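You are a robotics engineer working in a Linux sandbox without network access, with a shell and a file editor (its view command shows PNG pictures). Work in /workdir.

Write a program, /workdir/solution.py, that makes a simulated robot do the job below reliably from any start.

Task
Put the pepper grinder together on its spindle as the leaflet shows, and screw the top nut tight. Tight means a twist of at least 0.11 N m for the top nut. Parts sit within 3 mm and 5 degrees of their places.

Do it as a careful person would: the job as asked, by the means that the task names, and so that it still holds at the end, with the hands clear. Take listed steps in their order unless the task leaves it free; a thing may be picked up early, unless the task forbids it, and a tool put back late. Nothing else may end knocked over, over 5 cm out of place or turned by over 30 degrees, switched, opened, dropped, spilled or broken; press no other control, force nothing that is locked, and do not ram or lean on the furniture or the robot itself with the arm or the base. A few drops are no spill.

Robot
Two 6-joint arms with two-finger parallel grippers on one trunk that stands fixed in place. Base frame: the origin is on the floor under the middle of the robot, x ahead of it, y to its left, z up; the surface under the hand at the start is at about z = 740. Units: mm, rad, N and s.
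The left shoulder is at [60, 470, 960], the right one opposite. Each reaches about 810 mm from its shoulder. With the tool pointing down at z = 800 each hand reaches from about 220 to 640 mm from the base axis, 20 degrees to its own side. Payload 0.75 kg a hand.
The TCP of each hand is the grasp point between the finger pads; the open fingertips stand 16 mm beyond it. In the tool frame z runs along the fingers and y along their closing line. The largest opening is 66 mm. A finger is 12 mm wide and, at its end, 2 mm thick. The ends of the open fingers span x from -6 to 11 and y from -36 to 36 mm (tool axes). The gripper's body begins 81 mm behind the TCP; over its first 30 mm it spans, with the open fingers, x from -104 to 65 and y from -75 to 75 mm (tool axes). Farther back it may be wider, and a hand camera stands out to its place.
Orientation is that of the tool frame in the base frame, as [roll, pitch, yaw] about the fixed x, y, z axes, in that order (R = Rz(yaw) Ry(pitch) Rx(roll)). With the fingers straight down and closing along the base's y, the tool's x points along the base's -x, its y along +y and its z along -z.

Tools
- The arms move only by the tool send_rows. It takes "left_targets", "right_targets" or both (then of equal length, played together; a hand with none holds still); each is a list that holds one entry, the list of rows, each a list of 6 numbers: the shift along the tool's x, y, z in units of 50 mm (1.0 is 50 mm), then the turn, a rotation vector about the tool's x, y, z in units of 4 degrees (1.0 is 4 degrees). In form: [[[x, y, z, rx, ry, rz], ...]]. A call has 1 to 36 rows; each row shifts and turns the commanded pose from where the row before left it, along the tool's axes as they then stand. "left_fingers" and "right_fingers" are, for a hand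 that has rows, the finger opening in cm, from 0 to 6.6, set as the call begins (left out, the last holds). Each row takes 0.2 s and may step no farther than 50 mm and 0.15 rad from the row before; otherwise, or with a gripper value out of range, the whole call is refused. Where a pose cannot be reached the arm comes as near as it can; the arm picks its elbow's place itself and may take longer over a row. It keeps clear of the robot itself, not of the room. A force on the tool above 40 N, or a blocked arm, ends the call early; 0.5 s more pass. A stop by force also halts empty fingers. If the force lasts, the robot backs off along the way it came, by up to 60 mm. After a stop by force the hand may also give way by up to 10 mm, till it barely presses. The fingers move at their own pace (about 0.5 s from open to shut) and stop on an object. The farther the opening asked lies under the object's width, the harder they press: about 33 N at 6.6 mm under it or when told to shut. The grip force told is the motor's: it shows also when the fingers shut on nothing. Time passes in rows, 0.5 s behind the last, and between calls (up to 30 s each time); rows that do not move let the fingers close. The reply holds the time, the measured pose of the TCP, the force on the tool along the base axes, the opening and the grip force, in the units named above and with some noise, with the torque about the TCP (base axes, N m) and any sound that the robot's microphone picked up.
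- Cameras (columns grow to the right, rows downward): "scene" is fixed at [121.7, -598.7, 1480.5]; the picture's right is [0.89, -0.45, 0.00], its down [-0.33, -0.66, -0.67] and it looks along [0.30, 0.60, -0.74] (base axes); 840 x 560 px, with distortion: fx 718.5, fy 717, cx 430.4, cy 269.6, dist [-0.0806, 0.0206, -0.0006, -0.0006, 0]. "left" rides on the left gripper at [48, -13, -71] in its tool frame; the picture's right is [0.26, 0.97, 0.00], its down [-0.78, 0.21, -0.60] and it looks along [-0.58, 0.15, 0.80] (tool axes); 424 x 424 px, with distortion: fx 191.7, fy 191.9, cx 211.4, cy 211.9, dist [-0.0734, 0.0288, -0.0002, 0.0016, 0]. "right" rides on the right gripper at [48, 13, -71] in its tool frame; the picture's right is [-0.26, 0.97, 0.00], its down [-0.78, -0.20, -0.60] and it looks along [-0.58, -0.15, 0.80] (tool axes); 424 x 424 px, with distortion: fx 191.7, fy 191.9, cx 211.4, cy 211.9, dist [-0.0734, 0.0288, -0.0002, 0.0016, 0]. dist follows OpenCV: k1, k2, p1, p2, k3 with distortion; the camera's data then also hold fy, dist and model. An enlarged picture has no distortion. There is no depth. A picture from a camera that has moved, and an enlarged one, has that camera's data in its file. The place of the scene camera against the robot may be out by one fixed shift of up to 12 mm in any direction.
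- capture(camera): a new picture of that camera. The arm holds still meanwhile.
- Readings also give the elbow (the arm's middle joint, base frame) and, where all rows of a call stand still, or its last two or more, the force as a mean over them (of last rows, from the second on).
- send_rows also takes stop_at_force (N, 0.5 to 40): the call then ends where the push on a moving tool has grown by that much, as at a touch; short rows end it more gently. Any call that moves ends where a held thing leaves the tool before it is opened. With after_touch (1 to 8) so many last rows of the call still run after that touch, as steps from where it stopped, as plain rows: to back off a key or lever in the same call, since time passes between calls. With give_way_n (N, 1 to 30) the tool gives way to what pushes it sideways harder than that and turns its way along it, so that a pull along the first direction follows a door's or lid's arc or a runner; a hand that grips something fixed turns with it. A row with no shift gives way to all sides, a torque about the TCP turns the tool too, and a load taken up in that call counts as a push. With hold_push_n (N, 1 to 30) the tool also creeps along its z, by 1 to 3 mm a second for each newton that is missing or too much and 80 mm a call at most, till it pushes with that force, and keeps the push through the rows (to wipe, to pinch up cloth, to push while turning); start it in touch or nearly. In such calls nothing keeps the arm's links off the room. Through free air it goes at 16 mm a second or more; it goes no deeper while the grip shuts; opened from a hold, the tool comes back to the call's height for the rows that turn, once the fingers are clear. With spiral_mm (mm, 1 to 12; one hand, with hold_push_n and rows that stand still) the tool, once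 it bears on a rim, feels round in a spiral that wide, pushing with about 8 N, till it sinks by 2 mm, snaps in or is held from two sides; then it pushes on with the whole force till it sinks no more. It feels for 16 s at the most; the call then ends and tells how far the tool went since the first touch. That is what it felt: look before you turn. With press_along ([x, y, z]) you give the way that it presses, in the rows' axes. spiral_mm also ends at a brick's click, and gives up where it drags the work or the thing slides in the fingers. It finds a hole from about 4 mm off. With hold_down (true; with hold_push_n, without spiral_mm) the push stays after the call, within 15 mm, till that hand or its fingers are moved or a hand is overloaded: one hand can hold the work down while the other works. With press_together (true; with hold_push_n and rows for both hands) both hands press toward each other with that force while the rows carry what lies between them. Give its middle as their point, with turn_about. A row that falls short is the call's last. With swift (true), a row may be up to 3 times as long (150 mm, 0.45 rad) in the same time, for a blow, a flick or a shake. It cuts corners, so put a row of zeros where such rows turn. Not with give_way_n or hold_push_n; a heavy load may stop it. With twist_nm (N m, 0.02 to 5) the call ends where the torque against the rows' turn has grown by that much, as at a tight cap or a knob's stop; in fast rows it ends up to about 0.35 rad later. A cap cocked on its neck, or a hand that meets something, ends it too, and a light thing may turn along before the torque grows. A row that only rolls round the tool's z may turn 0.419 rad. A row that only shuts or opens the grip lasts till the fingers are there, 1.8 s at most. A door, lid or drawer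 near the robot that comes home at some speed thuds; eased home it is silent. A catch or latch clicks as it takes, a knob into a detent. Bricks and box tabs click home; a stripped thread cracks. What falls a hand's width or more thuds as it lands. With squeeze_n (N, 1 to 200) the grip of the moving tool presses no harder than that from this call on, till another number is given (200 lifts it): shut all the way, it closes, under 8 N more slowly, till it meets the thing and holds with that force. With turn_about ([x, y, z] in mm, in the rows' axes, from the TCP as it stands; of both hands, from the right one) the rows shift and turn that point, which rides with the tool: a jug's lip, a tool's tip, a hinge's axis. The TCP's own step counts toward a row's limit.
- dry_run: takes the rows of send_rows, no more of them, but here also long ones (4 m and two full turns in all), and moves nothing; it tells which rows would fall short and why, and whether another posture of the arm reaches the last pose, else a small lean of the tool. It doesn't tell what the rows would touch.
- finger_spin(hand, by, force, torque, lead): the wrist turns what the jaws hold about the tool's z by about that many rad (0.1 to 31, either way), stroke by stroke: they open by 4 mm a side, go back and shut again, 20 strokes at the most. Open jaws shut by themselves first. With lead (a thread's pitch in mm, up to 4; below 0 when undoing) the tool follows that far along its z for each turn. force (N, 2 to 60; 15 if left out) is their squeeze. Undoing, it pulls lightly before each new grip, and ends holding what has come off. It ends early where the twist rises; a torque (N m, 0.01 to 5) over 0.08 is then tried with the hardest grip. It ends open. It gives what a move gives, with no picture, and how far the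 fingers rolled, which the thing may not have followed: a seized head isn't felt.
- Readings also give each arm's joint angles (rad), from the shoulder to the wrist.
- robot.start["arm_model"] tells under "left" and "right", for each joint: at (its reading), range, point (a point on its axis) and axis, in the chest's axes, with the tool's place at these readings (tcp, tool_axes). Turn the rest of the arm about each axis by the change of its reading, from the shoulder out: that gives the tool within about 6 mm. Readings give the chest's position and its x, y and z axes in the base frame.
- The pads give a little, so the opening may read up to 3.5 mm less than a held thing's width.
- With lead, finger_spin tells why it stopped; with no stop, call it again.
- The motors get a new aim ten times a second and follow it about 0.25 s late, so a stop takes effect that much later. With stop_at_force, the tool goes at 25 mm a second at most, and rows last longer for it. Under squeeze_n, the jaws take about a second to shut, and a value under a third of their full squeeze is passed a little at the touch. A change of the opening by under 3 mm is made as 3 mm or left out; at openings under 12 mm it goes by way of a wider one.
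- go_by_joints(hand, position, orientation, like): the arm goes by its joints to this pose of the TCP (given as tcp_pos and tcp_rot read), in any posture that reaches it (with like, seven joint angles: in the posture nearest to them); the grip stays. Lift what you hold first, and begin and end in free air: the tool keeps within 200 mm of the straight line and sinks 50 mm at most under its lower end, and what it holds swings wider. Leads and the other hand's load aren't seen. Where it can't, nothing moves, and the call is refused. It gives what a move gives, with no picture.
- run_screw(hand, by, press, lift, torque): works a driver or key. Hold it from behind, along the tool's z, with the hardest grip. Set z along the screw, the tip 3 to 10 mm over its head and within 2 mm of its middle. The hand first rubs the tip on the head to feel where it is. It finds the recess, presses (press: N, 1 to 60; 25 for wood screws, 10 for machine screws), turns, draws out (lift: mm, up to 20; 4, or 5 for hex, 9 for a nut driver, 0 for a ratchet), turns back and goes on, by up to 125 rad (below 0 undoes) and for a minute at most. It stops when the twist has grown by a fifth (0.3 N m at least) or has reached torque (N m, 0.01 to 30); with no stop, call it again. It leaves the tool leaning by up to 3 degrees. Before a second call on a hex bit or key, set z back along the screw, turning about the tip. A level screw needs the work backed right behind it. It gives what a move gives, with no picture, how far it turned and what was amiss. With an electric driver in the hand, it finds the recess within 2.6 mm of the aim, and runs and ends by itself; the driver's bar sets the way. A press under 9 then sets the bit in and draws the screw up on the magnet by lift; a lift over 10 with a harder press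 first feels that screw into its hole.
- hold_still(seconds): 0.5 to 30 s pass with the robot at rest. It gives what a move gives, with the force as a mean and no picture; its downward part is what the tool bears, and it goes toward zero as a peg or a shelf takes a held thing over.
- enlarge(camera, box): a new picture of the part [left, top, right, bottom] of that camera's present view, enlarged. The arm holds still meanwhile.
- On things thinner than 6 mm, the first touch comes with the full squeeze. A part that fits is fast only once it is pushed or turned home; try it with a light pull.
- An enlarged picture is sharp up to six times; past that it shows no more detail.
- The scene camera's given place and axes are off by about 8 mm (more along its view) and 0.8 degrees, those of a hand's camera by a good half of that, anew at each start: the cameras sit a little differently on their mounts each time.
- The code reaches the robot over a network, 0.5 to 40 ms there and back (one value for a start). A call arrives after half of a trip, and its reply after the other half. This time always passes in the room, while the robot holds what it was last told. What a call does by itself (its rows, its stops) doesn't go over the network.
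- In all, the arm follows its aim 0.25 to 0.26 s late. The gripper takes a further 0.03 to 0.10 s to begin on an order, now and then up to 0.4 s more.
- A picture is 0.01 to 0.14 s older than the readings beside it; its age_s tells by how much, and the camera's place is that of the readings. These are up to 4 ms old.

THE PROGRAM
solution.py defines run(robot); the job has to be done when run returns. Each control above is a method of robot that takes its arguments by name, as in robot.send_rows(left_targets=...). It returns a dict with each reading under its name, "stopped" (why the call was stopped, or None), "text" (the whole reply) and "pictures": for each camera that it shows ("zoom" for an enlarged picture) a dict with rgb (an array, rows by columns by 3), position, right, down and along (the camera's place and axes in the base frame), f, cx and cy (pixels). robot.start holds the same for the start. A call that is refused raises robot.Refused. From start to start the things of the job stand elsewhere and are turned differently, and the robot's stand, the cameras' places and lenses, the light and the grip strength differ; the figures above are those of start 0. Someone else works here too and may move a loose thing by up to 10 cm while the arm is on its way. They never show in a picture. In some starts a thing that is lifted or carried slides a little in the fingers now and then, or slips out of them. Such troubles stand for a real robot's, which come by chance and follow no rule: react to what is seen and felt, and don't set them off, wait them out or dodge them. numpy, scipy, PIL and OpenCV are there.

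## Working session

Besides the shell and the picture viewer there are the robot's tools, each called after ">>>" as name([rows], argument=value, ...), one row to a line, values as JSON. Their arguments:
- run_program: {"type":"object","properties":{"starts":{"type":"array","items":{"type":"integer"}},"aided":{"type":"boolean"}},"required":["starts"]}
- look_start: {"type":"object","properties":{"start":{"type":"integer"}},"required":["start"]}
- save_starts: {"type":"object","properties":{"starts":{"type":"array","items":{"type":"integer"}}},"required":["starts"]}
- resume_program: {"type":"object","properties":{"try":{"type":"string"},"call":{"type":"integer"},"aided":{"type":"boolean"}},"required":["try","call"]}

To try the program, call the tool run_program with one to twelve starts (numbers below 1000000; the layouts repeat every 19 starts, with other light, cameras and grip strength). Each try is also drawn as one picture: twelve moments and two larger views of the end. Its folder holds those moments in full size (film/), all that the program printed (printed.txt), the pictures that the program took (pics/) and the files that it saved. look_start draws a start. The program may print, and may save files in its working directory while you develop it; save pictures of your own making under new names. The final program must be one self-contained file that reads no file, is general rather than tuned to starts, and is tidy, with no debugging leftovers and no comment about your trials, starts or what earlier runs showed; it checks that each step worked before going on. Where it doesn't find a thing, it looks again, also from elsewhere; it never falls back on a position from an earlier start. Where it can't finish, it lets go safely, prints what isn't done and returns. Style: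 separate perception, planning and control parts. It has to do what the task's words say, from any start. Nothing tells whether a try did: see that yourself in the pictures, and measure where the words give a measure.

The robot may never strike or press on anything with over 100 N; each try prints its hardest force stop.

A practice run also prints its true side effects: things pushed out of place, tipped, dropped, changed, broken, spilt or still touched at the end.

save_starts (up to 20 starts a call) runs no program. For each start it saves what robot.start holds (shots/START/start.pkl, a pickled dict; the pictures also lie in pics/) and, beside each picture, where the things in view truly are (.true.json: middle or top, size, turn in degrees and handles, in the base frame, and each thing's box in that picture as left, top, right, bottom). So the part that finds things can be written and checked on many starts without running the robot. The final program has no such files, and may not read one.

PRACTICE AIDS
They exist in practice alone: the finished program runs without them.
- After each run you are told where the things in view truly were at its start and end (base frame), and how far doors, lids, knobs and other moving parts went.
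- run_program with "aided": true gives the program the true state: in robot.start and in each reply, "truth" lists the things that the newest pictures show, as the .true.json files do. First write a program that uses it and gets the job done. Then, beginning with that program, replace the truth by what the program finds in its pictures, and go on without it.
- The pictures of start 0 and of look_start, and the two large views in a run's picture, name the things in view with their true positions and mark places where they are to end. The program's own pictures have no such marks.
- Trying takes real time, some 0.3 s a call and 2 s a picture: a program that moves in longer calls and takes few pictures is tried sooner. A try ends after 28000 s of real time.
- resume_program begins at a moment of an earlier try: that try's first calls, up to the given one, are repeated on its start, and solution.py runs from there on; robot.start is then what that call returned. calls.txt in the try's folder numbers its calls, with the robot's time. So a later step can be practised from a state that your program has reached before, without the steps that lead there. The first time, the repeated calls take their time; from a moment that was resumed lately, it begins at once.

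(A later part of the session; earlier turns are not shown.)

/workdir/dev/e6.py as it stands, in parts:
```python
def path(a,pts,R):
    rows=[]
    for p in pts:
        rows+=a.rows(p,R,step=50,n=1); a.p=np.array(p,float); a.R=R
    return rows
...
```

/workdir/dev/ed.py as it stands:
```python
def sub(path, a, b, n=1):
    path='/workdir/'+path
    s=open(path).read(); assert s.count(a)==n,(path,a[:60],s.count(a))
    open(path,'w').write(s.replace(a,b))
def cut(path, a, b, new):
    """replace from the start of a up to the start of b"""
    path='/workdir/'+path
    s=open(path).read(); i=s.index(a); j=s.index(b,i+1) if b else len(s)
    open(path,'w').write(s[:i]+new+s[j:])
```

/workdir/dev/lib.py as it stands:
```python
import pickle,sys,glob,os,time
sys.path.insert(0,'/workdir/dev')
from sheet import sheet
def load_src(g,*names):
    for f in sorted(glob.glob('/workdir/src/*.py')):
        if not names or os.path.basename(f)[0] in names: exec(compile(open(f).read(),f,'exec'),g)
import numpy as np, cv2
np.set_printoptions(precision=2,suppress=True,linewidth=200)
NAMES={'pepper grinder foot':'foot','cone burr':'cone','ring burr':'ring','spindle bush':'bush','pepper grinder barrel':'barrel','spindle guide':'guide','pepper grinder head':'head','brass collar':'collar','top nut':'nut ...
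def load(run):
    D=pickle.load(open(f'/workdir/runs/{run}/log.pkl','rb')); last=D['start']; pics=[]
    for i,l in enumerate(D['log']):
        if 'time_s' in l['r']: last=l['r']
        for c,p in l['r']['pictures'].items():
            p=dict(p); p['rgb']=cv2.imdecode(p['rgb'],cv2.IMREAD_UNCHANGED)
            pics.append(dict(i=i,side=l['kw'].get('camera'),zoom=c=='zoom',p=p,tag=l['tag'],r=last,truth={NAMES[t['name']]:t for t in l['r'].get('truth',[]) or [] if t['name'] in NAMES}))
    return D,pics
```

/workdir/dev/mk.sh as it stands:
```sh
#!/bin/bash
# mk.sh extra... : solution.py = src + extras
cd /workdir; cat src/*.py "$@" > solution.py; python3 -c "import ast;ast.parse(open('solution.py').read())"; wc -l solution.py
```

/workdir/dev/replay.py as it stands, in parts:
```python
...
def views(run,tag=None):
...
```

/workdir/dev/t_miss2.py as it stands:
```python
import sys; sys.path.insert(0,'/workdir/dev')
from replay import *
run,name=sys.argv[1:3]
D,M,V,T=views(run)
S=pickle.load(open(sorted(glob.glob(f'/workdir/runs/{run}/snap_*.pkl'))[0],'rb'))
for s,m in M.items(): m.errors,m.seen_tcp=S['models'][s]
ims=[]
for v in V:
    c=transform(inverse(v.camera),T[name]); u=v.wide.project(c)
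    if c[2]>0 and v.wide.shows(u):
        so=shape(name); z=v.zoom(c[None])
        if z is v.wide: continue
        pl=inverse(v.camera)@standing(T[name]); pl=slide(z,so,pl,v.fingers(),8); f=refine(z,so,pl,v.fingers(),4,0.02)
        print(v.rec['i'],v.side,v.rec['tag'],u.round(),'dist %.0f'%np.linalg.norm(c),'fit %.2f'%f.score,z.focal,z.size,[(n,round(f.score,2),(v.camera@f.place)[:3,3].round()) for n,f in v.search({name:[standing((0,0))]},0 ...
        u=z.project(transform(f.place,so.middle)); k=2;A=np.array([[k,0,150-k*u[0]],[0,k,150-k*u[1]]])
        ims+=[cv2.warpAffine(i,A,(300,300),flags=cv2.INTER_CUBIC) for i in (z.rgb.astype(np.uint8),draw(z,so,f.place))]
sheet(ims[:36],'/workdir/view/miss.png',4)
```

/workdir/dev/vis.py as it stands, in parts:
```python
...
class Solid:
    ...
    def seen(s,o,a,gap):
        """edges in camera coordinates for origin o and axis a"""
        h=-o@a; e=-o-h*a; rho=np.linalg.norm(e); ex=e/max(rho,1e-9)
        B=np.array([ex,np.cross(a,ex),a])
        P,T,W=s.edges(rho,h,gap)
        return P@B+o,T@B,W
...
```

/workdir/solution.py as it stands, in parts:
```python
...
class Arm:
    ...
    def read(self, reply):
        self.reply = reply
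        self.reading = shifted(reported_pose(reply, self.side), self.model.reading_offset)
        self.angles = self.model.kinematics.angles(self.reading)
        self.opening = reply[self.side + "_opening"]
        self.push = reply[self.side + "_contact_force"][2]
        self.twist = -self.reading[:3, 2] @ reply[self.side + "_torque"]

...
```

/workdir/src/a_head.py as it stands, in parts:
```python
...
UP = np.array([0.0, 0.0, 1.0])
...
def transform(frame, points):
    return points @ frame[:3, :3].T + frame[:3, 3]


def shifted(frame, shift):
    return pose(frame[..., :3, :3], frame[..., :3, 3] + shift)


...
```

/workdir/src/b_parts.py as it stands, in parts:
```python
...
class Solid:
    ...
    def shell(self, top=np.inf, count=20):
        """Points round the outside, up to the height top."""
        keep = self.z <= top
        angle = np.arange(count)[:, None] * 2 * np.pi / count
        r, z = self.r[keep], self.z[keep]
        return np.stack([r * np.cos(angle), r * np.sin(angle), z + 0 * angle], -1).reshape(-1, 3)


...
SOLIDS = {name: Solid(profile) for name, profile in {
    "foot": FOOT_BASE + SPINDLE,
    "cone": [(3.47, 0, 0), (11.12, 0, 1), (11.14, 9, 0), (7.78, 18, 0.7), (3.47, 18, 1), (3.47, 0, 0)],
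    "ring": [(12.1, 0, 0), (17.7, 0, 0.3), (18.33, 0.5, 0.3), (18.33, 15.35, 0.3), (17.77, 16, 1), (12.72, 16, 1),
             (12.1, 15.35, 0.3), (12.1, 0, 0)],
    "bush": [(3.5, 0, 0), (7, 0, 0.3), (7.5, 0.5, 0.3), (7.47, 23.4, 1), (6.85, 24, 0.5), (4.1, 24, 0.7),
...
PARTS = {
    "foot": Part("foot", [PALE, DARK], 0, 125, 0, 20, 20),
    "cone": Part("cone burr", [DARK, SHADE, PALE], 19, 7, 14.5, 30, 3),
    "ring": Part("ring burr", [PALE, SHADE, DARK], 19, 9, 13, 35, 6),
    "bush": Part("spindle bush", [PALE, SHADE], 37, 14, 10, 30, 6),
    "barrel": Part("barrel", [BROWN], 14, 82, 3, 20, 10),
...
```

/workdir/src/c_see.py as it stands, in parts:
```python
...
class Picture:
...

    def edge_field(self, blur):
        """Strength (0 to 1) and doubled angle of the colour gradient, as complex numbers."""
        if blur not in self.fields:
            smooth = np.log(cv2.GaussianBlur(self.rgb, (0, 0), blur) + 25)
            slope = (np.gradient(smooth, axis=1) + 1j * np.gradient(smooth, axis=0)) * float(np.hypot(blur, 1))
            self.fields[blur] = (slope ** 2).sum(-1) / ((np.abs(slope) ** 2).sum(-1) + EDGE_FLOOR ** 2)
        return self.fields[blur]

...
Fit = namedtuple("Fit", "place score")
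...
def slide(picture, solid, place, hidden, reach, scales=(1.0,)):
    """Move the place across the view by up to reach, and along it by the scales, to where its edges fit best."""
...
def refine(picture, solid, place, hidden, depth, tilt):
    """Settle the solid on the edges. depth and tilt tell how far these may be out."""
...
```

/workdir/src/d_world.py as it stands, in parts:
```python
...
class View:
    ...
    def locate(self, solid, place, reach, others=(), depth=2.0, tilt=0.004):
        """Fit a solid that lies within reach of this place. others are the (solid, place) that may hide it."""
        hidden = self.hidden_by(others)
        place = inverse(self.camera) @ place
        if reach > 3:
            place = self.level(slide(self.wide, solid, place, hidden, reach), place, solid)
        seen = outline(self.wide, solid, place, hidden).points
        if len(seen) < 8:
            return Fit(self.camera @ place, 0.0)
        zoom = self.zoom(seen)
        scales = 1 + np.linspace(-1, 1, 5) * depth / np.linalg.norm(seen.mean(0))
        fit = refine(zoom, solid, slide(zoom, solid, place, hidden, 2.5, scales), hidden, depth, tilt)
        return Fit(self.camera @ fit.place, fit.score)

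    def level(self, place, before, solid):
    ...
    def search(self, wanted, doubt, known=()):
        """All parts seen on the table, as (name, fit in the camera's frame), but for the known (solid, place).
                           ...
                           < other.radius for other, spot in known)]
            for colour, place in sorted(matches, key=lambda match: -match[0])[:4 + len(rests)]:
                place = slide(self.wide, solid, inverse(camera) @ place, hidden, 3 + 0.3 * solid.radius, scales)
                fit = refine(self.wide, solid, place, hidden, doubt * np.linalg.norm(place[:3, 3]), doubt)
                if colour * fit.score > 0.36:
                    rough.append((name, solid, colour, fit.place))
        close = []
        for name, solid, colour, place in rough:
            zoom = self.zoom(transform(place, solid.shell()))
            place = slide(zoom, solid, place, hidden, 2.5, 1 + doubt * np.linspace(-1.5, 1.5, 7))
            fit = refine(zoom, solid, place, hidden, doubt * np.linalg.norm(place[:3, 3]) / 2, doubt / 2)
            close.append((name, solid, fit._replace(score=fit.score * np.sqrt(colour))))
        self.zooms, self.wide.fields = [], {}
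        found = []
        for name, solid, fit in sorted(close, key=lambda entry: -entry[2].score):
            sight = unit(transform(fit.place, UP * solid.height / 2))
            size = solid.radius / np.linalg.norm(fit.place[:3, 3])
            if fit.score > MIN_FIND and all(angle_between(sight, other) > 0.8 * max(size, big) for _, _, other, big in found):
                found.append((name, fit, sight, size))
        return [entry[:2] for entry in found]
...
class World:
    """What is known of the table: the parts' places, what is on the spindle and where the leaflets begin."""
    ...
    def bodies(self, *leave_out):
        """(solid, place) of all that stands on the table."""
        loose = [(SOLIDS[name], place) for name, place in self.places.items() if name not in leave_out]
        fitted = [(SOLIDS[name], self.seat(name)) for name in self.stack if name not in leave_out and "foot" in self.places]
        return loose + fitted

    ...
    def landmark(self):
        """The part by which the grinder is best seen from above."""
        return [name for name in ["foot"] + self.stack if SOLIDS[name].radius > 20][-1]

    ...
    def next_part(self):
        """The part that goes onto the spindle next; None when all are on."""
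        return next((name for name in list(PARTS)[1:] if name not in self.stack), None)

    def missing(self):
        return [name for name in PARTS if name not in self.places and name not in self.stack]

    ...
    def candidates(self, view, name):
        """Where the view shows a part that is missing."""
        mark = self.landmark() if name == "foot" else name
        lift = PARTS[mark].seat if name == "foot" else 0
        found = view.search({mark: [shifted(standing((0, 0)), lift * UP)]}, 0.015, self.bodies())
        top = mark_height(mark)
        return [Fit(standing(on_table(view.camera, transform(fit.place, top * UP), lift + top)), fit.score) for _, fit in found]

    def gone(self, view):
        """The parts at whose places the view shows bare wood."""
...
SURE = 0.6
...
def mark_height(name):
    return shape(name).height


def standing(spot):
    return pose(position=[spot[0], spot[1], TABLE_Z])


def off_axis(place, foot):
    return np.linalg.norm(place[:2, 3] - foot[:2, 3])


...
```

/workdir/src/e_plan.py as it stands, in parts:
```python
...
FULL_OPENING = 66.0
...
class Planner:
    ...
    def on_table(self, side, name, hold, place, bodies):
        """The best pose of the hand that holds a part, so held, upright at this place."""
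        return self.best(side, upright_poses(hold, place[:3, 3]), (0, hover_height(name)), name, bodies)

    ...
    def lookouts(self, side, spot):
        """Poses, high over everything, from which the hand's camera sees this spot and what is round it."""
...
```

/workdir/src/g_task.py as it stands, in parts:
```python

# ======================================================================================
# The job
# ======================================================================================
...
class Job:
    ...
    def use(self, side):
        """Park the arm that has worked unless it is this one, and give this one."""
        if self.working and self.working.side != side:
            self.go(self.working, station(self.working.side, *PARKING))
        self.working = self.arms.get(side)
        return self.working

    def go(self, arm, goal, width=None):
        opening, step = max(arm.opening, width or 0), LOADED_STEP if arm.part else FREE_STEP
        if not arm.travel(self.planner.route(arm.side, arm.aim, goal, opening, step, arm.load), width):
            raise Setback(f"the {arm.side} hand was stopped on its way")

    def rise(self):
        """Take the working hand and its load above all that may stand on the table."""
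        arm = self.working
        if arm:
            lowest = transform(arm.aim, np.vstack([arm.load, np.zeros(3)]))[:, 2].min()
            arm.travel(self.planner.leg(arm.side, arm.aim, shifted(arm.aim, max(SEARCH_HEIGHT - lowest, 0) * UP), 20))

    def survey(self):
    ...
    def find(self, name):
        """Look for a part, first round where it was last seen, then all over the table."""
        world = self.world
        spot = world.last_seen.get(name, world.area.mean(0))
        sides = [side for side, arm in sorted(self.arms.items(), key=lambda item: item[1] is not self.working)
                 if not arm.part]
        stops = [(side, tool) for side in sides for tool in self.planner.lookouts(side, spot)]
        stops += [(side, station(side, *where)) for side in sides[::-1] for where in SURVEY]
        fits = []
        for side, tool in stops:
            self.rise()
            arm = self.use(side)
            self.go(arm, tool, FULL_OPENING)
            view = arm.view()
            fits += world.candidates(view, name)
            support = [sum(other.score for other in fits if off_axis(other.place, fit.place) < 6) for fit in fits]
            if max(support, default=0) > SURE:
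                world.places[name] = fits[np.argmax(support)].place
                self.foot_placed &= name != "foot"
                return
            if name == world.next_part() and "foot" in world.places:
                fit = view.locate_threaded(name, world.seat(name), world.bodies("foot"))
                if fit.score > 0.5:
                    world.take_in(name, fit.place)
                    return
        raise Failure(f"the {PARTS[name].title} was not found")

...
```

```bash
cd /workdir && cat > /tmp/e.py <<'E'
import sys; sys.path.insert(0,'/workdir/dev')
from ed import *
C='/workdir/src/c_see.py'; W='/workdir/src/d_world.py'; T='/workdir/src/g_task.py'
sub(C,'''    def edge_field(self, blur):''','''    def sharpened(self, blur):
        """The picture without its shading, and with what is left of its contrast made stronger."""
        picture = copy.copy(self)
        detail = (self.rgb + 25) / (cv2.GaussianBlur(self.rgb, (0, 0), max(blur, 2.0)) + 25)
        picture.rgb, picture.fields = 150 * np.clip(detail, 0.5, 2) ** 2.5 - 25, {}
        return picture

    def edge_field(self, blur):''')
sub(W,'''        zoom = self.zoom(seen)
        scales = 1 + np.linspace(-1, 1, 5) * depth / np.linalg.norm(seen.mean(0))
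        fit = refine(zoom, solid, slide(zoom, solid, place, hidden, 2.5, scales), hidden, depth, tilt)
        return Fit(self.camera @ fit.place, fit.score)
''','''        fit = fit_closely(self.zoom(seen), solid, place, hidden, depth, tilt)
        return Fit(self.camera @ fit.place, fit.score)
''')
sub(W,'''            zoom = self.zoom(transform(place, solid.shell()))
            place = slide(zoom, solid, place, hidden, 2.5, 1 + doubt * np.linspace(-1.5, 1.5, 7))
            fit = refine(zoom, solid, place, hidden, doubt * np.linalg.norm(place[:3, 3]) / 2, doubt / 2)
''','''            zoom, depth = self.zoom(transform(place, solid.shell())), doubt * np.linalg.norm(place[:3, 3])
            fit = fit_closely(zoom, solid, place, hidden, depth / 2, doubt / 2, 3)
''')
sub(C,'''# ======================================================================================
# Perception: finding parts on the table by their colours''','''def fit_closely(zoom, solid, place, hidden, depth, tilt, spread=1):
    """Fit a solid in an enlarged picture, trying distances up to spread times depth off.

    The nut mirrors the table, so that its outline is faint beside the blurred shine on its top. Sharpening
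    brings the outline out, but also the grain of the wood, for which its score is marked down.
    """
    distance, mirror = np.linalg.norm(transform(place, solid.middle)), solid is SOLIDS["nut"]
    if mirror:
        zoom = zoom.sharpened(0.7 * zoom.focal[0] / distance)
    scales = 1 + np.linspace(-spread, spread, 4 + spread) * depth / distance
    fit = refine(zoom, solid, slide(zoom, solid, place, hidden, 4 if mirror else 2.5, scales), hidden, depth, tilt)
    return fit._replace(score=fit.score ** 1.4) if mirror else fit


# ======================================================================================
# Perception: finding parts on the table by their colours''')
cut(T,'''        fits = []
        for side, tool in stops:''','''            if name == world.next_part() and "foot" in world.places:''','''        fits, closer_looks = [], 6
        while stops:
            side, tool = stops.pop(0)
            self.rise()
            arm = self.use(side)
            self.go(arm, tool, FULL_OPENING)
            view = arm.view()
            for fit in world.candidates(view, name):
                agreeing = [other for other in fits if off_axis(other.place, fit.place) < 6]
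                if fit.score + sum(other.score for other in agreeing) > SURE:
                    world.places[name] = fit.place
                    self.foot_placed &= name != "foot"
                    return
                if closer_looks and not agreeing:
                    closer_looks -= 1
                    stops[:0] = [(side, tool) for tool in self.planner.lookouts(side, fit.place[:2, 3])[:2]]
                fits.append(fit)
''')
E
cat dev/ed.py; python3 /tmp/e.py; sed -n '/def find(self/,/def look_at/p' src/g_task.py; python3 dev/t_miss2.py 027_start5 nut
```

```text
def sub(path, a, b, n=1):
    path='/workdir/'+path
    s=open(path).read(); assert s.count(a)==n,(path,a[:60],s.count(a))
    open(path,'w').write(s.replace(a,b))
def cut(path, a, b, new):
    """replace from the start of a up to the start of b"""
    path='/workdir/'+path
    s=open(path).read(); i=s.index(a); j=s.index(b,i+1) if b else len(s)
    open(path,'w').write(s[:i]+new+s[j:])
    def find(self, name):
        """Look for a part, first round where it was last seen, then all over the table."""
        world = self.world
        spot = world.last_seen.get(name, world.area.mean(0))
        sides = [side for side, arm in sorted(self.arms.items(), key=lambda item: item[1] is not self.working)
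                 if not arm.part]
        stops = [(side, tool) for side in sides for tool in self.planner.lookouts(side, spot)]
        stops += [(side, station(side, *where)) for side in sides[::-1] for where in SURVEY]
        fits = []
        for side, tool in stops:
            self.rise()
            arm = self.use(side)
            self.go(arm, tool, FULL_OPENING)
            view = arm.view()
            fits += world.candidates(view, name)
            support = [sum(other.score for other in fits if off_axis(other.place, fit.place) < 6) for fit in fits]
            if max(support, default=0) > SURE:
                world.places[name] = fits[np.argmax(support)].place
                self.foot_placed &= name != "foot"
                return
            if name == world.next_part() and "foot" in world.places:
                fit = view.locate_threaded(name, world.seat(name), world.bodies("foot"))
                if fit.score > 0.5:
                    world.take_in(name, fit.place)
                    return
        raise Failure(f"the {PARTS[name].title} was not found")

    def look_at(self, view, name):
72 right survey [204.  91.] dist 353 fit 0.46 [1081.6 1081.6] [424 424] [('nut', np.float64(0.46), array([ 393., -325.,  739.]))]
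79 right survey [215.  53.] dist 351 fit 0.41 [1069.6 1069.6] [424 424] []
87 right survey [285.  38.] dist 369 fit 0.40 [1081.6 1081.6] [424 424] []
148 right find [207.  87.] dist 351 fit 0.54 [1079.2 1079.2] [424 424] [('nut', np.float64(0.46), array([ 389., -324.,  752.]))]
152 right find [218.  61.] dist 350 fit 0.46 [1069.6 1069.6] [424 424] []
158 right find [283.  51.] dist 370 fit 0.41 [1075.6 1075.6] [424 424] []
170 right find [106. 175.] dist 442 fit 0.38 [1078. 1078.] [424 424] [('nut', np.float64(0.75), array([310.,  51., 740.]))]Traceback (most recent call last):
  File "/tmp/e.py", line 4, in <module>
    sub(C,'''    def edge_field(self, blur):''','''    def sharpened(self, blur):
    ~~~^^^^^^^^^^^^^^^^^^^^^^^^^^^^^^^^^^^^^^^^^^^^^^^^^^^^^^^^^^^^^^^^^^^^^^^^^^
            """The picture without its shading, and with what is left of its contrast made stronger."""
            ^^^^^^^^^^^^^^^^^^^^^^^^^^^^^^^^^^^^^^^^^^^^^^^^^^^^^^^^^^^^^^^^^^^^^^^^^^^^^^^^^^^^^^^^^^^
    ...<4 lines>...
    
    
        def edge_field(self, blur):''')
        ^^^^^^^^^^^^^^^^^^^^^^^^^^^^^^^
  File "/workdir/dev/ed.py", line 3, in sub
    s=open(path).read(); assert s.count(a)==n,(path,a[:60],s.count(a))
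      ~~~~^^^^^^
FileNotFoundError: [Errno 2] No such file or directory: '/workdir//workdir/src/c_see.py'
```

```bash
cd /workdir && sed -i "s#'/workdir/src#'src#g" /tmp/e.py && cat >> /tmp/e.py <<'E'
cut(W,'''    def candidates(self, view, name):''','''    def gone(self, view):''','''    def candidates(self, view, name):
        """Where the view shows a part that is missing, and none of the other missing ones fits better."""
        mark = self.landmark() if name == "foot" else name
        lift = PARTS[mark].seat if name == "foot" else 0
        wanted = {each: [standing((0, 0))] for each in self.missing() if each != name}
        found = view.search({**wanted, mark: [shifted(standing((0, 0)), lift * UP)]}, 0.015, self.bodies())
        top = mark_height(mark)
        return [Fit(standing(on_table(view.camera, transform(fit.place, top * UP), lift + top)), fit.score)
                for each, fit in found if each == mark]

''')
E
python3 /tmp/e.py; python3 dev/t_miss2.py 027_start5 nut; cat > dev/t_survey.py <<'E'
"""replay surveys offline with the present code"""
import sys; sys.path.insert(0,'/workdir/dev')
from replay import *
for run in sys.argv[1:]:
    D,M,V,T=views(run,'survey'); w=World(D['start']); looks=[]
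    for v in V:
        v.model=w.calibration.models[v.side]; looks.append((v,v.search({n:[standing((0,0))] for n in PARTS},0.06)))
    w.survey(looks)
    d={n:p[:2,3]-T[n][:2] for n,p in w.places.items() if n in T}; m=np.median(list(d.values()),0)
    cnt={n:sum(s.mark==k for s in w.calibration.sightings) for n,k in w.marks.items()}
    print(run,'missing',w.missing(),'offset',m,'worst %.1f'%max(np.linalg.norm(x-m) for x in d.values()),{n:cnt.get(n) for n in PARTS},'wall %.0f'%w.wall,flush=True)
E
python3 dev/t_survey.py 027_start{5,0,14,2,3,9} 025_start7 024_start{1,4,11}
```

```text
72 right survey [204.  91.] dist 353 fit 0.46 [1081.6 1081.6] [424 424] [('nut', np.float64(0.43), array([ 392., -325.,  741.]))]
79 right survey [215.  53.] dist 351 fit 0.41 [1069.6 1069.6] [424 424] [('nut', np.float64(0.44), array([ 393., -324.,  740.]))]
87 right survey [285.  38.] dist 369 fit 0.40 [1081.6 1081.6] [424 424] [('nut', np.float64(0.47), array([ 393., -324.,  743.]))]
148 right find [207.  87.] dist 351 fit 0.54 [1079.2 1079.2] [424 424] [('nut', np.float64(0.5), array([ 394., -324.,  740.]))]
152 right find [218.  61.] dist 350 fit 0.46 [1069.6 1069.6] [424 424] [('nut', np.float64(0.48), array([ 393., -324.,  741.]))]
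158 right find [283.  51.] dist 370 fit 0.41 [1075.6 1075.6] [424 424] [('nut', np.float64(0.46), array([ 393., -325.,  740.]))]
170 right find [106. 175.] dist 442 fit 0.38 [1078. 1078.] [424 424] [('nut', np.float64(0.64), array([310.,  48., 748.]))]
027_start5 missing [] offset [ 3.58 -0.57] worst 1.9 {'foot': 12, 'cone': 5, 'ring': 8, 'bush': 11, 'barrel': 8, 'guide': 11, 'head': 9, 'collar': 9, 'nut': 2} wall 580
027_start0 missing [] offset [ 0.91 -1.08] worst 2.6 {'foot': 8, 'cone': 8, 'ring': 10, 'bush': 10, 'barrel': 6, 'guide': 8, 'head': 11, 'collar': 15, 'nut': 13} wall 575
027_start14 missing [] offset [-2.33 -2.45] worst 2.8 {'foot': 12, 'cone': 3, 'ring': 6, 'bush': 6, 'barrel': 4, 'guide': 13, 'head': 6, 'collar': 7, 'nut': 5} wall 519
027_start2 missing [] offset [ 3.9  -6.21] worst 6.5 {'foot': 8, 'cone': 14, 'ring': 11, 'bush': 9, 'barrel': 4, 'guide': 10, 'head': 7, 'collar': 14, 'nut': 10} wall 576
027_start3 missing [] offset [3.93 2.28] worst 1.4 {'foot': 13, 'cone': 6, 'ring': 12, 'bush': 7, 'barrel': 5, 'guide': 7, 'head': 15, 'collar': 16, 'nut': 4} wall 579
027_start9 missing [] offset [ 2.59 -0.45] worst 1.2 {'foot': 11, 'cone': 12, 'ring': 11, 'bush': 13, 'barrel': 12, 'guide': 10, 'head': 9, 'collar': 10, 'nut': 13} wall 622
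025_start7 missing [] offset [ 6.47 -3.22] worst 3.0 {'foot': 15, 'cone': 8, 'ring': 7, 'bush': 5, 'barrel': 10, 'guide': 10, 'head': 7, 'collar': 6, 'nut': 7} wall 532
024_start1 missing [] offset [7.25 0.85] worst 0.6 {'foot': 12, 'cone': 13, 'ring': 7, 'bush': 8, 'barrel': 9, 'guide': 6, 'head': 7, 'collar': 10, 'nut': 10} wall 534
024_start4 missing [] offset [-2.93  2.02] worst 1.6 {'foot': 10, 'cone': 4, 'ring': 13, 'bush': 5, 'barrel': 6, 'guide': 8, 'head': 12, 'collar': 10, 'nut': 9} wall 574
024_start11 missing [] offset [ 1.04 -4.17] worst 3.8 {'foot': 13, 'cone': 10, 'ring': 7, 'bush': 9, 'barrel': 6, 'guide': 13, 'head': 7, 'collar': 10, 'nut': 11} wall 576
```

```bash
cd /workdir && dev/mk.sh dev/dbg.py && cat dev/t_plan.py | head -40; python3 - <<'E'
import ast,builtins,re
src=open('/workdir/solution.py').read()
import numpy as np, cv2
for m in set(re.findall(r'\bnp\.(\w+)',src)): assert hasattr(np,m),m
for m in set(re.findall(r'\bcv2\.(\w+)',src)): assert hasattr(cv2,m),m
print('ok')
E
```

```text
1970 solution.py
exec(open('/workdir/dev/replay.py').read())
L=pickle.load(open('/workdir/dev/layouts.pkl','rb')); start=pickle.load(open('/workdir/shots/0/start.pkl','rb'))
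def desc(g):
    t=g.tool; return '%s%d/%d(%.1f)'%(g.side[0],round(np.degrees(np.arccos(min(1,-t[2,2])))),round(np.degrees(np.arctan2(-t[0,1],t[1,1]))),g.cost)
for s in map(int,sys.argv[1:]):
    T,wall=L[s]; t0=time.time(); W=World(start); W.places={n:standing(p) for n,p in T.items()}; W.wall=wall-4
    c=np.vstack([transform(p,so.shell()) for so,p in W.bodies()])[:,:2]; W.area=np.array([c.min(0),c.max(0)]); P=Planner(W)
    out=[f'{s}: wall {wall:.0f} foot {T["foot"]}']; mv=P.work_spot()
    if mv: out.append(f'->{mv[0][:2,3].round()} {desc(mv[1])}'); W.places['foot']=mv[0]
    out.append('T[%s %s]'%tuple(map(desc,P.tightening(W.places['foot']))))
    for n in list(PARTS)[1:]:
        if n not in W.places: continue
        g=P.next_grasp(n,W.places[n])
        if np.isinf(g.cost):
            try: sp,g=P.relay(n); out.append(f'RELAY {T[n]} {desc(g)}'); g=P.next_grasp(n,sp)
            except Failure as e: out.append(f'FAIL {n} {T[n]}'); del W.places[n]; continue
        out.append(n[:2]+':'+desc(g)); del W.places[n]; W.stack.append(n)
    print(*out,'%.0fs'%(time.time()-t0))
ok
```

>>> run_program(starts=[9,14,0,2,3,5], aided=true)

```text
start 9: the program ran to its end; ended at 705 s after 721 calls; force stops 0; side effects: none; picture: runs/028_start9/film.png
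truly, at the start (base frame, mm): pepper grinder foot middle [511.0, -172.0, 823.0], turned -173.0 degrees; cone burr middle [530.0, -29.0, 749.0], turned 23.0 degrees; ring burr middle [405.0, 94.0, 748.0], turned 121.0 degrees; spindle bush middle [417.0, 28.0, 752.0], turned -90.0 degrees; pepper grinder barrel middle [490.0, 49.0, 787.0], turned -141.0 degrees; spindle guide middle [390.0, -242.0, 747.0], turned 31.0 degrees; pepper grinder head middle [549.0, 176.0, 756.0], turned -153.0 degrees; brass collar middle [490.0, -255.0, 744.0], turned -111.0 degrees; top nut middle [450.0, -75.0, 750.0], turned 41.0 degrees; leaflet middle [724.0, -165.0, 873.0], turned -90.0 degrees
truly, at the end (base frame, mm): pepper grinder foot middle [388.0, -105.0, 823.0], turned 151.0 degrees; pepper grinder barrel middle [389.0, -104.0, 801.0], turned -108.0 degrees; spindle guide middle [388.0, -105.0, 849.0], turned 102.0 degrees; pepper grinder head middle [388.0, -105.0, 873.0], turned -141.0 degrees; brass collar middle [388.0, -105.0, 893.0], turned -74.0 degrees; top nut middle [388.0, -105.0, 907.0], turned -12.0 degrees
Setback: the spindle guide hangs over its seat
The grinder is together and its top nut is tight.

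start 14: the program ran to its end; ended at 750 s after 704 calls; force stops 0; side effects: none; picture: runs/028_start14/film.png
truly, at the start (base frame, mm): pepper grinder foot middle [463.0, 100.0, 823.0], turned 67.0 degrees; cone burr middle [470.0, 367.0, 749.0], turned 43.0 degrees; ring burr middle [290.0, -25.0, 748.0], turned -84.0 degrees; spindle bush middle [278.0, 182.0, 752.0], turned -63.0 degrees; pepper grinder barrel middle [429.0, 291.0, 787.0], turned 97.0 degrees; spindle guide middle [423.0, -53.0, 747.0], turned 159.0 degrees; pepper grinder head middle [337.0, 120.0, 756.0], turned -110.0 degrees; brass collar middle [321.0, -178.0, 744.0], turned -96.0 degrees; top nut middle [271.0, 80.0, 750.0], turned -159.0 degrees; leaflet middle [624.0, -15.0, 873.0], turned -90.0 degrees; leaflet middle [616.0, 410.0, 873.0], turned 90.0 degrees
truly, at the end (base frame, mm): pepper grinder foot middle [363.0, 27.0, 823.0], turned -27.0 degrees; pepper grinder barrel middle [363.0, 26.0, 801.0], turned 106.0 degrees; spindle guide middle [363.0, 26.0, 849.0], turned -139.0 degrees; pepper grinder head middle [363.0, 27.0, 873.0], turned -55.0 degrees; brass collar middle [363.0, 27.0, 893.0], turned -142.0 degrees; top nut middle [363.0, 27.0, 907.0], turned 94.0 degrees; leaflet middle [616.0, 410.0, 873.0], turned 90.0 degrees
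Setback: the cone burr slipped out of the fingers
Setback: the spindle guide is not where it was
The grinder is together and its top nut is tight.

start 0: the program ran to its end; ended at 715 s after 714 calls; force stops 0; side effects: none; picture: runs/028_start0/film.png
truly, at the start (base frame, mm): pepper grinder foot middle [365.0, -232.0, 823.0], turned 71.0 degrees; cone burr middle [375.0, 82.0, 749.0], turned -31.0 degrees; ring burr middle [383.0, 151.0, 748.0], turned 47.0 degrees; spindle bush middle [439.0, 180.0, 752.0], turned -103.0 degrees; pepper grinder barrel middle [354.0, -19.0, 787.0], turned 121.0 degrees; spindle guide middle [459.0, -281.0, 747.0], turned -118.0 degrees; pepper grinder head middle [455.0, -135.0, 756.0], turned -163.0 degrees; brass collar middle [534.0, 24.0, 744.0], turned -46.0 degrees; top nut middle [462.0, -17.0, 750.0], turned 127.0 degrees; leaflet middle [674.0, -165.0, 873.0], turned -90.0 degrees
truly, at the end (base frame, mm): pepper grinder foot middle [357.0, -118.0, 823.0], turned 72.0 degrees; pepper grinder barrel middle [356.0, -117.0, 801.0], turned -142.0 degrees; spindle guide middle [356.0, -118.0, 849.0], turned -141.0 degrees; pepper grinder head middle [356.0, -118.0, 873.0], turned 125.0 degrees; brass collar middle [356.0, -118.0, 893.0], turned -131.0 degrees; top nut middle [357.0, -118.0, 907.0], turned 70.0 degrees
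Setback: the left hand was stopped on its way
Setback: the brass collar slipped out of the fingers
Setback: the top nut does not sit well in the fingers
The grinder is together and its top nut is tight.

start 2: the program ran to its end; ended at 343 s after 363 calls; force stops 0; side effects: none; picture: runs/028_start2/film.png
truly, at the start (base frame, mm): pepper grinder foot middle [340.0, 161.0, 823.0], turned -146.0 degrees; cone burr middle [486.0, 37.0, 749.0], turned -58.0 degrees; ring burr middle [481.0, -183.0, 748.0], turned 147.0 degrees; spindle bush middle [462.0, 176.0, 752.0], turned -172.0 degrees; pepper grinder barrel middle [448.0, 416.0, 787.0], turned 173.0 degrees; spindle guide middle [392.0, -183.0, 747.0], turned -133.0 degrees; pepper grinder head middle [497.0, 320.0, 756.0], turned 5.0 degrees; brass collar middle [535.0, -28.0, 744.0], turned -61.0 degrees; top nut middle [532.0, 136.0, 750.0], turned 123.0 degrees; leaflet middle [674.0, -15.0, 873.0], turned -90.0 degrees; leaflet middle [666.0, 410.0, 873.0], turned 90.0 degrees
truly, at the end (base frame, mm): pepper grinder foot middle [340.0, 161.0, 823.0], turned -145.0 degrees; cone burr middle [340.0, 162.0, 768.0], turned -70.0 degrees; ring burr middle [340.0, 160.0, 767.0], turned 107.0 degrees; spindle bush middle [339.0, 161.0, 789.0], turned -85.0 degrees; pepper grinder barrel middle [542.0, 414.0, 768.0], turned 96.0 degrees; spindle guide middle [392.0, -183.0, 747.0], turned -133.0 degrees; pepper grinder head middle [497.0, 320.0, 756.0], turned 5.0 degrees; brass collar middle [535.0, -28.0, 744.0], turned -61.0 degrees; top nut middle [532.0, 136.0, 750.0], turned 123.0 degrees
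Setback: the left hand was stopped on its way
Setback: the barrel slipped out of the fingers
Stopped: the barrel was not found
Not done: fit the barrel, fit the spindle guide, fit the head, fit the brass collar, fit the top nut, tighten the top nut

start 3: the program ran to its end; ended at 862 s after 869 calls; force stops 0; side effects: none; picture: runs/028_start3/film.png
truly, at the start (base frame, mm): pepper grinder foot middle [451.0, -107.0, 823.0], turned 143.0 degrees; cone burr middle [337.0, -277.0, 749.0], turned -127.0 degrees; ring burr middle [452.0, 137.0, 748.0], turned -158.0 degrees; spindle bush middle [345.0, -21.0, 752.0], turned -116.0 degrees; pepper grinder barrel middle [332.0, 124.0, 787.0], turned -81.0 degrees; spindle guide middle [342.0, -117.0, 747.0], turned 50.0 degrees; pepper grinder head middle [408.0, 24.0, 756.0], turned 157.0 degrees; brass collar middle [479.0, -4.0, 744.0], turned 5.0 degrees; top nut middle [428.0, -315.0, 750.0], turned -94.0 degrees; leaflet middle [674.0, -115.0, 873.0], turned -90.0 degrees; leaflet middle [666.0, 310.0, 873.0], turned 90.0 degrees
truly, at the end (base frame, mm): pepper grinder foot middle [441.0, -118.0, 823.0], turned 138.0 degrees; pepper grinder barrel middle [441.0, -117.0, 801.0], turned 149.0 degrees; spindle guide middle [441.0, -117.0, 849.0], turned 116.0 degrees; pepper grinder head middle [441.0, -118.0, 873.0], turned 120.0 degrees; brass collar middle [441.0, -118.0, 893.0], turned -16.0 degrees; top nut middle [441.0, -118.0, 907.0], turned -49.0 degrees
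Setback: the ring burr is not seen on the spindle
Setback: the barrel is not where it was
Setback: the barrel hangs over its seat
Setback: the barrel is not where it was
Setback: the spindle's tip is not seen
Setback: the spindle guide hangs over its seat
The grinder is together and its top nut is tight.

start 5: the program ran to its end; ended at 823 s after 753 calls; force stops 0; side effects: none; picture: runs/028_start5/film.png
truly, at the start (base frame, mm): pepper grinder foot middle [476.0, -84.0, 823.0], turned 37.0 degrees; cone burr middle [307.0, 53.0, 749.0], turned 55.0 degrees; ring burr middle [390.0, -54.0, 748.0], turned -144.0 degrees; spindle bush middle [445.0, 101.0, 752.0], turned -66.0 degrees; pepper grinder barrel middle [399.0, 20.0, 787.0], turned -18.0 degrees; spindle guide middle [502.0, -241.0, 747.0], turned 34.0 degrees; pepper grinder head middle [364.0, 158.0, 756.0], turned 125.0 degrees; brass collar middle [381.0, -119.0, 744.0], turned 158.0 degrees; top nut middle [391.0, -325.0, 750.0], turned -14.0 degrees; leaflet middle [674.0, -115.0, 873.0], turned -90.0 degrees; leaflet middle [666.0, 310.0, 873.0], turned 90.0 degrees
truly, at the end (base frame, mm): pepper grinder foot middle [326.0, -19.0, 823.0], turned 48.0 degrees; pepper grinder barrel middle [326.0, -20.0, 801.0], turned 2.0 degrees; spindle guide middle [326.0, -19.0, 849.0], turned 114.0 degrees; pepper grinder head middle [325.0, -19.0, 873.0], turned 50.0 degrees; brass collar middle [325.0, -19.0, 893.0], turned 116.0 degrees; top nut middle [326.0, -19.0, 907.0], turned -13.0 degrees
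Setback: the barrel is not where it was
Setback: the top nut is not seen on the spindle
Setback: the top nut is not seen on the spindle
The grinder is together and its top nut is tight.
```

```bash
cd /workdir; tail -qn1 runs/028_start*/out.txt; grep -n "PRINT\|STOPPED\|SHORT\|sound\|heard" runs/028_start2/out.txt; awk '/SNAP barrel/{f=1} f' runs/028_start2/out.txt | head -50 | cut -c1-220
```

```text
714 CPU 37.303067388 MB 326
704 CPU 37.267272801 MB 377
363 CPU 41.445563744 MB 355
869 CPU 56.533010478 MB 312
753 CPU 37.804094961 MB 320
721 CPU 37.640844042 MB 345
192:279    STOPPED send_rows stopped in row 6 (left hand): the held thing left the tool; the commanded pose is now the measured one
193:279     heard: thud
195:279 PRINT Setback: the left hand was stopped on its way
197:279 PRINT Setback: the barrel slipped out of the fingers
353:361 PRINT Stopped: the barrel was not found
356:363 PRINT Not done: fit the barrel, fit the spindle guide, fit the head, fit the brass collar, fit the top nut, tighten the top nut
265 SNAP barrel
266       l go rows 12 [454.17 408.61 873.81] miss [-2.1  -1.8   0.31] [-0.3  0.4 -0.6] F [-9. -0.  2.] op 65.9
268     locate look_at barrel 0.73 [454.88 411.59 788.96] d [-0.84  0.53  1.46] tilt 0.1
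269       l take rows 4 [460.79 411.07 839.08] miss [5.44 0.1  4.11] [-0.  -0.6  0.1] F [ 3. -1.  4.] op 65.9
270       l settle rows 5 [454.91 411.14 827.98] miss [-0.44  0.17  1.01] [-0.  -0.2 -0.1] F [ 2. -1.  5.] op 65.9
271       l settle rows 5 [453.15 411.85 825.25] miss [-2.2   0.88 -1.72] [0.1 0.6 0.4] F [-2.  1.  5.] op 65.9
272       l settle rows 5 [454.24 411.32 825.55] miss [-1.11  0.35 -1.42] [0.1 0.4 0. ] F [-4. -0.  5.] op 65.9
273       l settle rows 5 [457.42 410.86 827.93] miss [ 2.07 -0.11  0.96] [ 0.1 -0.5  0.2] F [3. 1. 5.] op 65.9
274       l settle rows 5 [455.72 410.8  826.98] miss [ 0.37 -0.17  0.01] [ 0.  -0.   0.1] F [1. 0. 5.] op 65.9
275       l take rows 2 [456.2  410.6  826.58] miss [ 0.85 -0.36 -0.39] [-0.  -0.2  0. ] F [4. 0. 7.] op 49.7
276       l pick rows 6 [450.07 411.09 854.01] miss [ -5.28   0.12 -12.95] [0.1 1.5 0.1] F [-1.  1. -9.] op 49.7
278     locate measure_hold barrel 0.82 [448.15 412.23 816.05] d [ 0.08 -0.29 -0.07] tilt 0.2
278     hold [ 2.52 -0.17  2.46] [-19.84  -0.09]
278 PICKED barrel left tilt 20 yaw -50 grip at [ 2.52 -0.17  2.46] axis [-0.34 -0.   -0.94] ([441.0, 417.0, 815.0], 2)
279    STOPPED send_rows stopped in row 6 (left hand): the held thing left the tool; the commanded pose is now the measured one
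279     heard: thud
279       l go rows 23 [ 455.07  408.95 1005.22] miss [148.38 274.1   -9.01] [-0.2  1.1 29.6] F [1. 0. 2.] op 0.0
279 PRINT Setback: the left hand was stopped on its way
279 SNAP barrel
279 PRINT Setback: the barrel slipped out of the fingers
279 SNAP barrel
280       l find rows 3 [ 455.07  408.95 1005.12] miss [-0.   0.  -0.1] [ 0.  0. -0.] F [ 0. -0.  1.] op 0.0
281       l go rows 8 [400.11 429.62 958.17] miss [ 1.42  0.15 -1.83] [0.1 0.3 0.2] F [12. -0.  0.] op 66.1
283     locate locate_threaded barrel 0.17 [342.95 160.04 802.59] d [-0.09  2.    1.09] tilt 0.0
283     locate locate_threaded barrel 0.18 [342.85 161.18 804.19] d [-0.1   1.14  1.6 ] tilt 1.1
283     locate locate_threaded barrel 0.19 [342.88 159.84 802.91] d [-0.11  1.7   1.58] tilt 1.3
283     locate locate_threaded barrel 0.19 [343.34 158.68 801.24] d [ 0.08 -1.32 -2.05] tilt 0.6
283     locate locate_threaded barrel 0.05 [347.06 157.56 813.84] d [0.   1.44 1.49] tilt 0.4
283 SEAT barrel 0.18 [-0.48  3.99  2.7 ] ([542.0, 414.0, 768.0], 88) ([340.0, 161.0, 823.0], 0)
284       l find rows 3 [399.81 429.73 958.06] miss [ 1.12  0.26 -1.94] [0.1 0.3 0.1] F [11. -1. -0.] op 66.1
285       l go rows 11 [408.93 372.25 959.63] miss [-0.18  1.87 -0.37] [ 0.2  0.  -0.2] F [-9.  5. -3.] op 66.1
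286     locate locate_threaded barrel 0.00 [343.05 158.04 801.5 ] d [ 0. -0.  0.] tilt 0.0
286     locate locate_threaded barrel 0.00 [343.05 158.04 801.5 ] d [ 0. -0.  0.] tilt 0.0
286     locate locate_threaded barrel 0.00 [343.05 158.04 801.5 ] d [ 0. -0.  0.] tilt 0.0
286     locate locate_threaded barrel 0.00 [343.05 158.04 805.5 ] d [ 0. -0.  0.] tilt 0.0
286     locate locate_threaded barrel 0.00 [343.05 158.04 809.5 ] d [ 0. -0.  0.] tilt 0.0
286 SEAT barrel 0.00 [ 0. -0.  0.] ([542.0, 414.0, 768.0], 88) ([340.0, 161.0, 823.0], 0)
287       l find rows 3 [409.23 372.15 959.93] miss [ 0.11  1.77 -0.07] [ 0.2  0.  -0.1] F [-8.  4. -2.] op 66.1
288       l go rows 20 [443.33 467.23 960.32] miss [-1.33 -0.81  0.32] [ 0.1 -0.1  0.3] F [-11.  -3.  -4.] op 66.1
289     locate locate_threaded barrel 0.00 [343.05 158.04 801.5 ] d [ 0. -0.  0.] tilt 0.0
289     locate locate_threaded barrel 0.00 [343.05 158.04 801.5 ] d [-0. -0.  0.] tilt 0.0
289     locate locate_threaded barrel 0.00 [343.05 158.04 801.5 ] d [-0. -0.  0.] tilt 0.0
289     locate locate_threaded barrel 0.00 [343.05 158.04 805.5 ] d [ 0. -0.  0.] tilt 0.0
289     locate locate_threaded barrel 0.00 [343.05 158.04 809.5 ] d [ 0. -0.  0.] tilt 0.0
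289 SEAT barrel 0.00 [-0. -0. -0.] ([542.0, 414.0, 768.0], 88) ([340.0, 161.0, 823.0], 0)
290       l find rows 3 [443.32 467.23 960.5 ] miss [-1.33 -0.8   0.5 ] [ 0.  -0.1  0.1] F [-10.  -2.  -2.] op 66.1
291       l go rows 17 [ 282.08  450.6  1049.03] miss [ 2.08  0.6  -0.97] [ 0.  -0.1 -0.3] F [7. 0. 2.] op 66.1
292       r go rows 6 [ 335.02 -332.59 1027.95] miss [-4.98 -2.59 -2.05] [0.3 0.9 0. ] F [-6. -5. -3.] op 66.1
293     locate locate_threaded barrel 0.00 [343.05 158.04 801.5 ] d [-0. -0.  0.] tilt 0.0
293     locate locate_threaded barrel 0.00 [343.05 158.04 801.5 ] d [-0. -0.  0.] tilt 0.0
```

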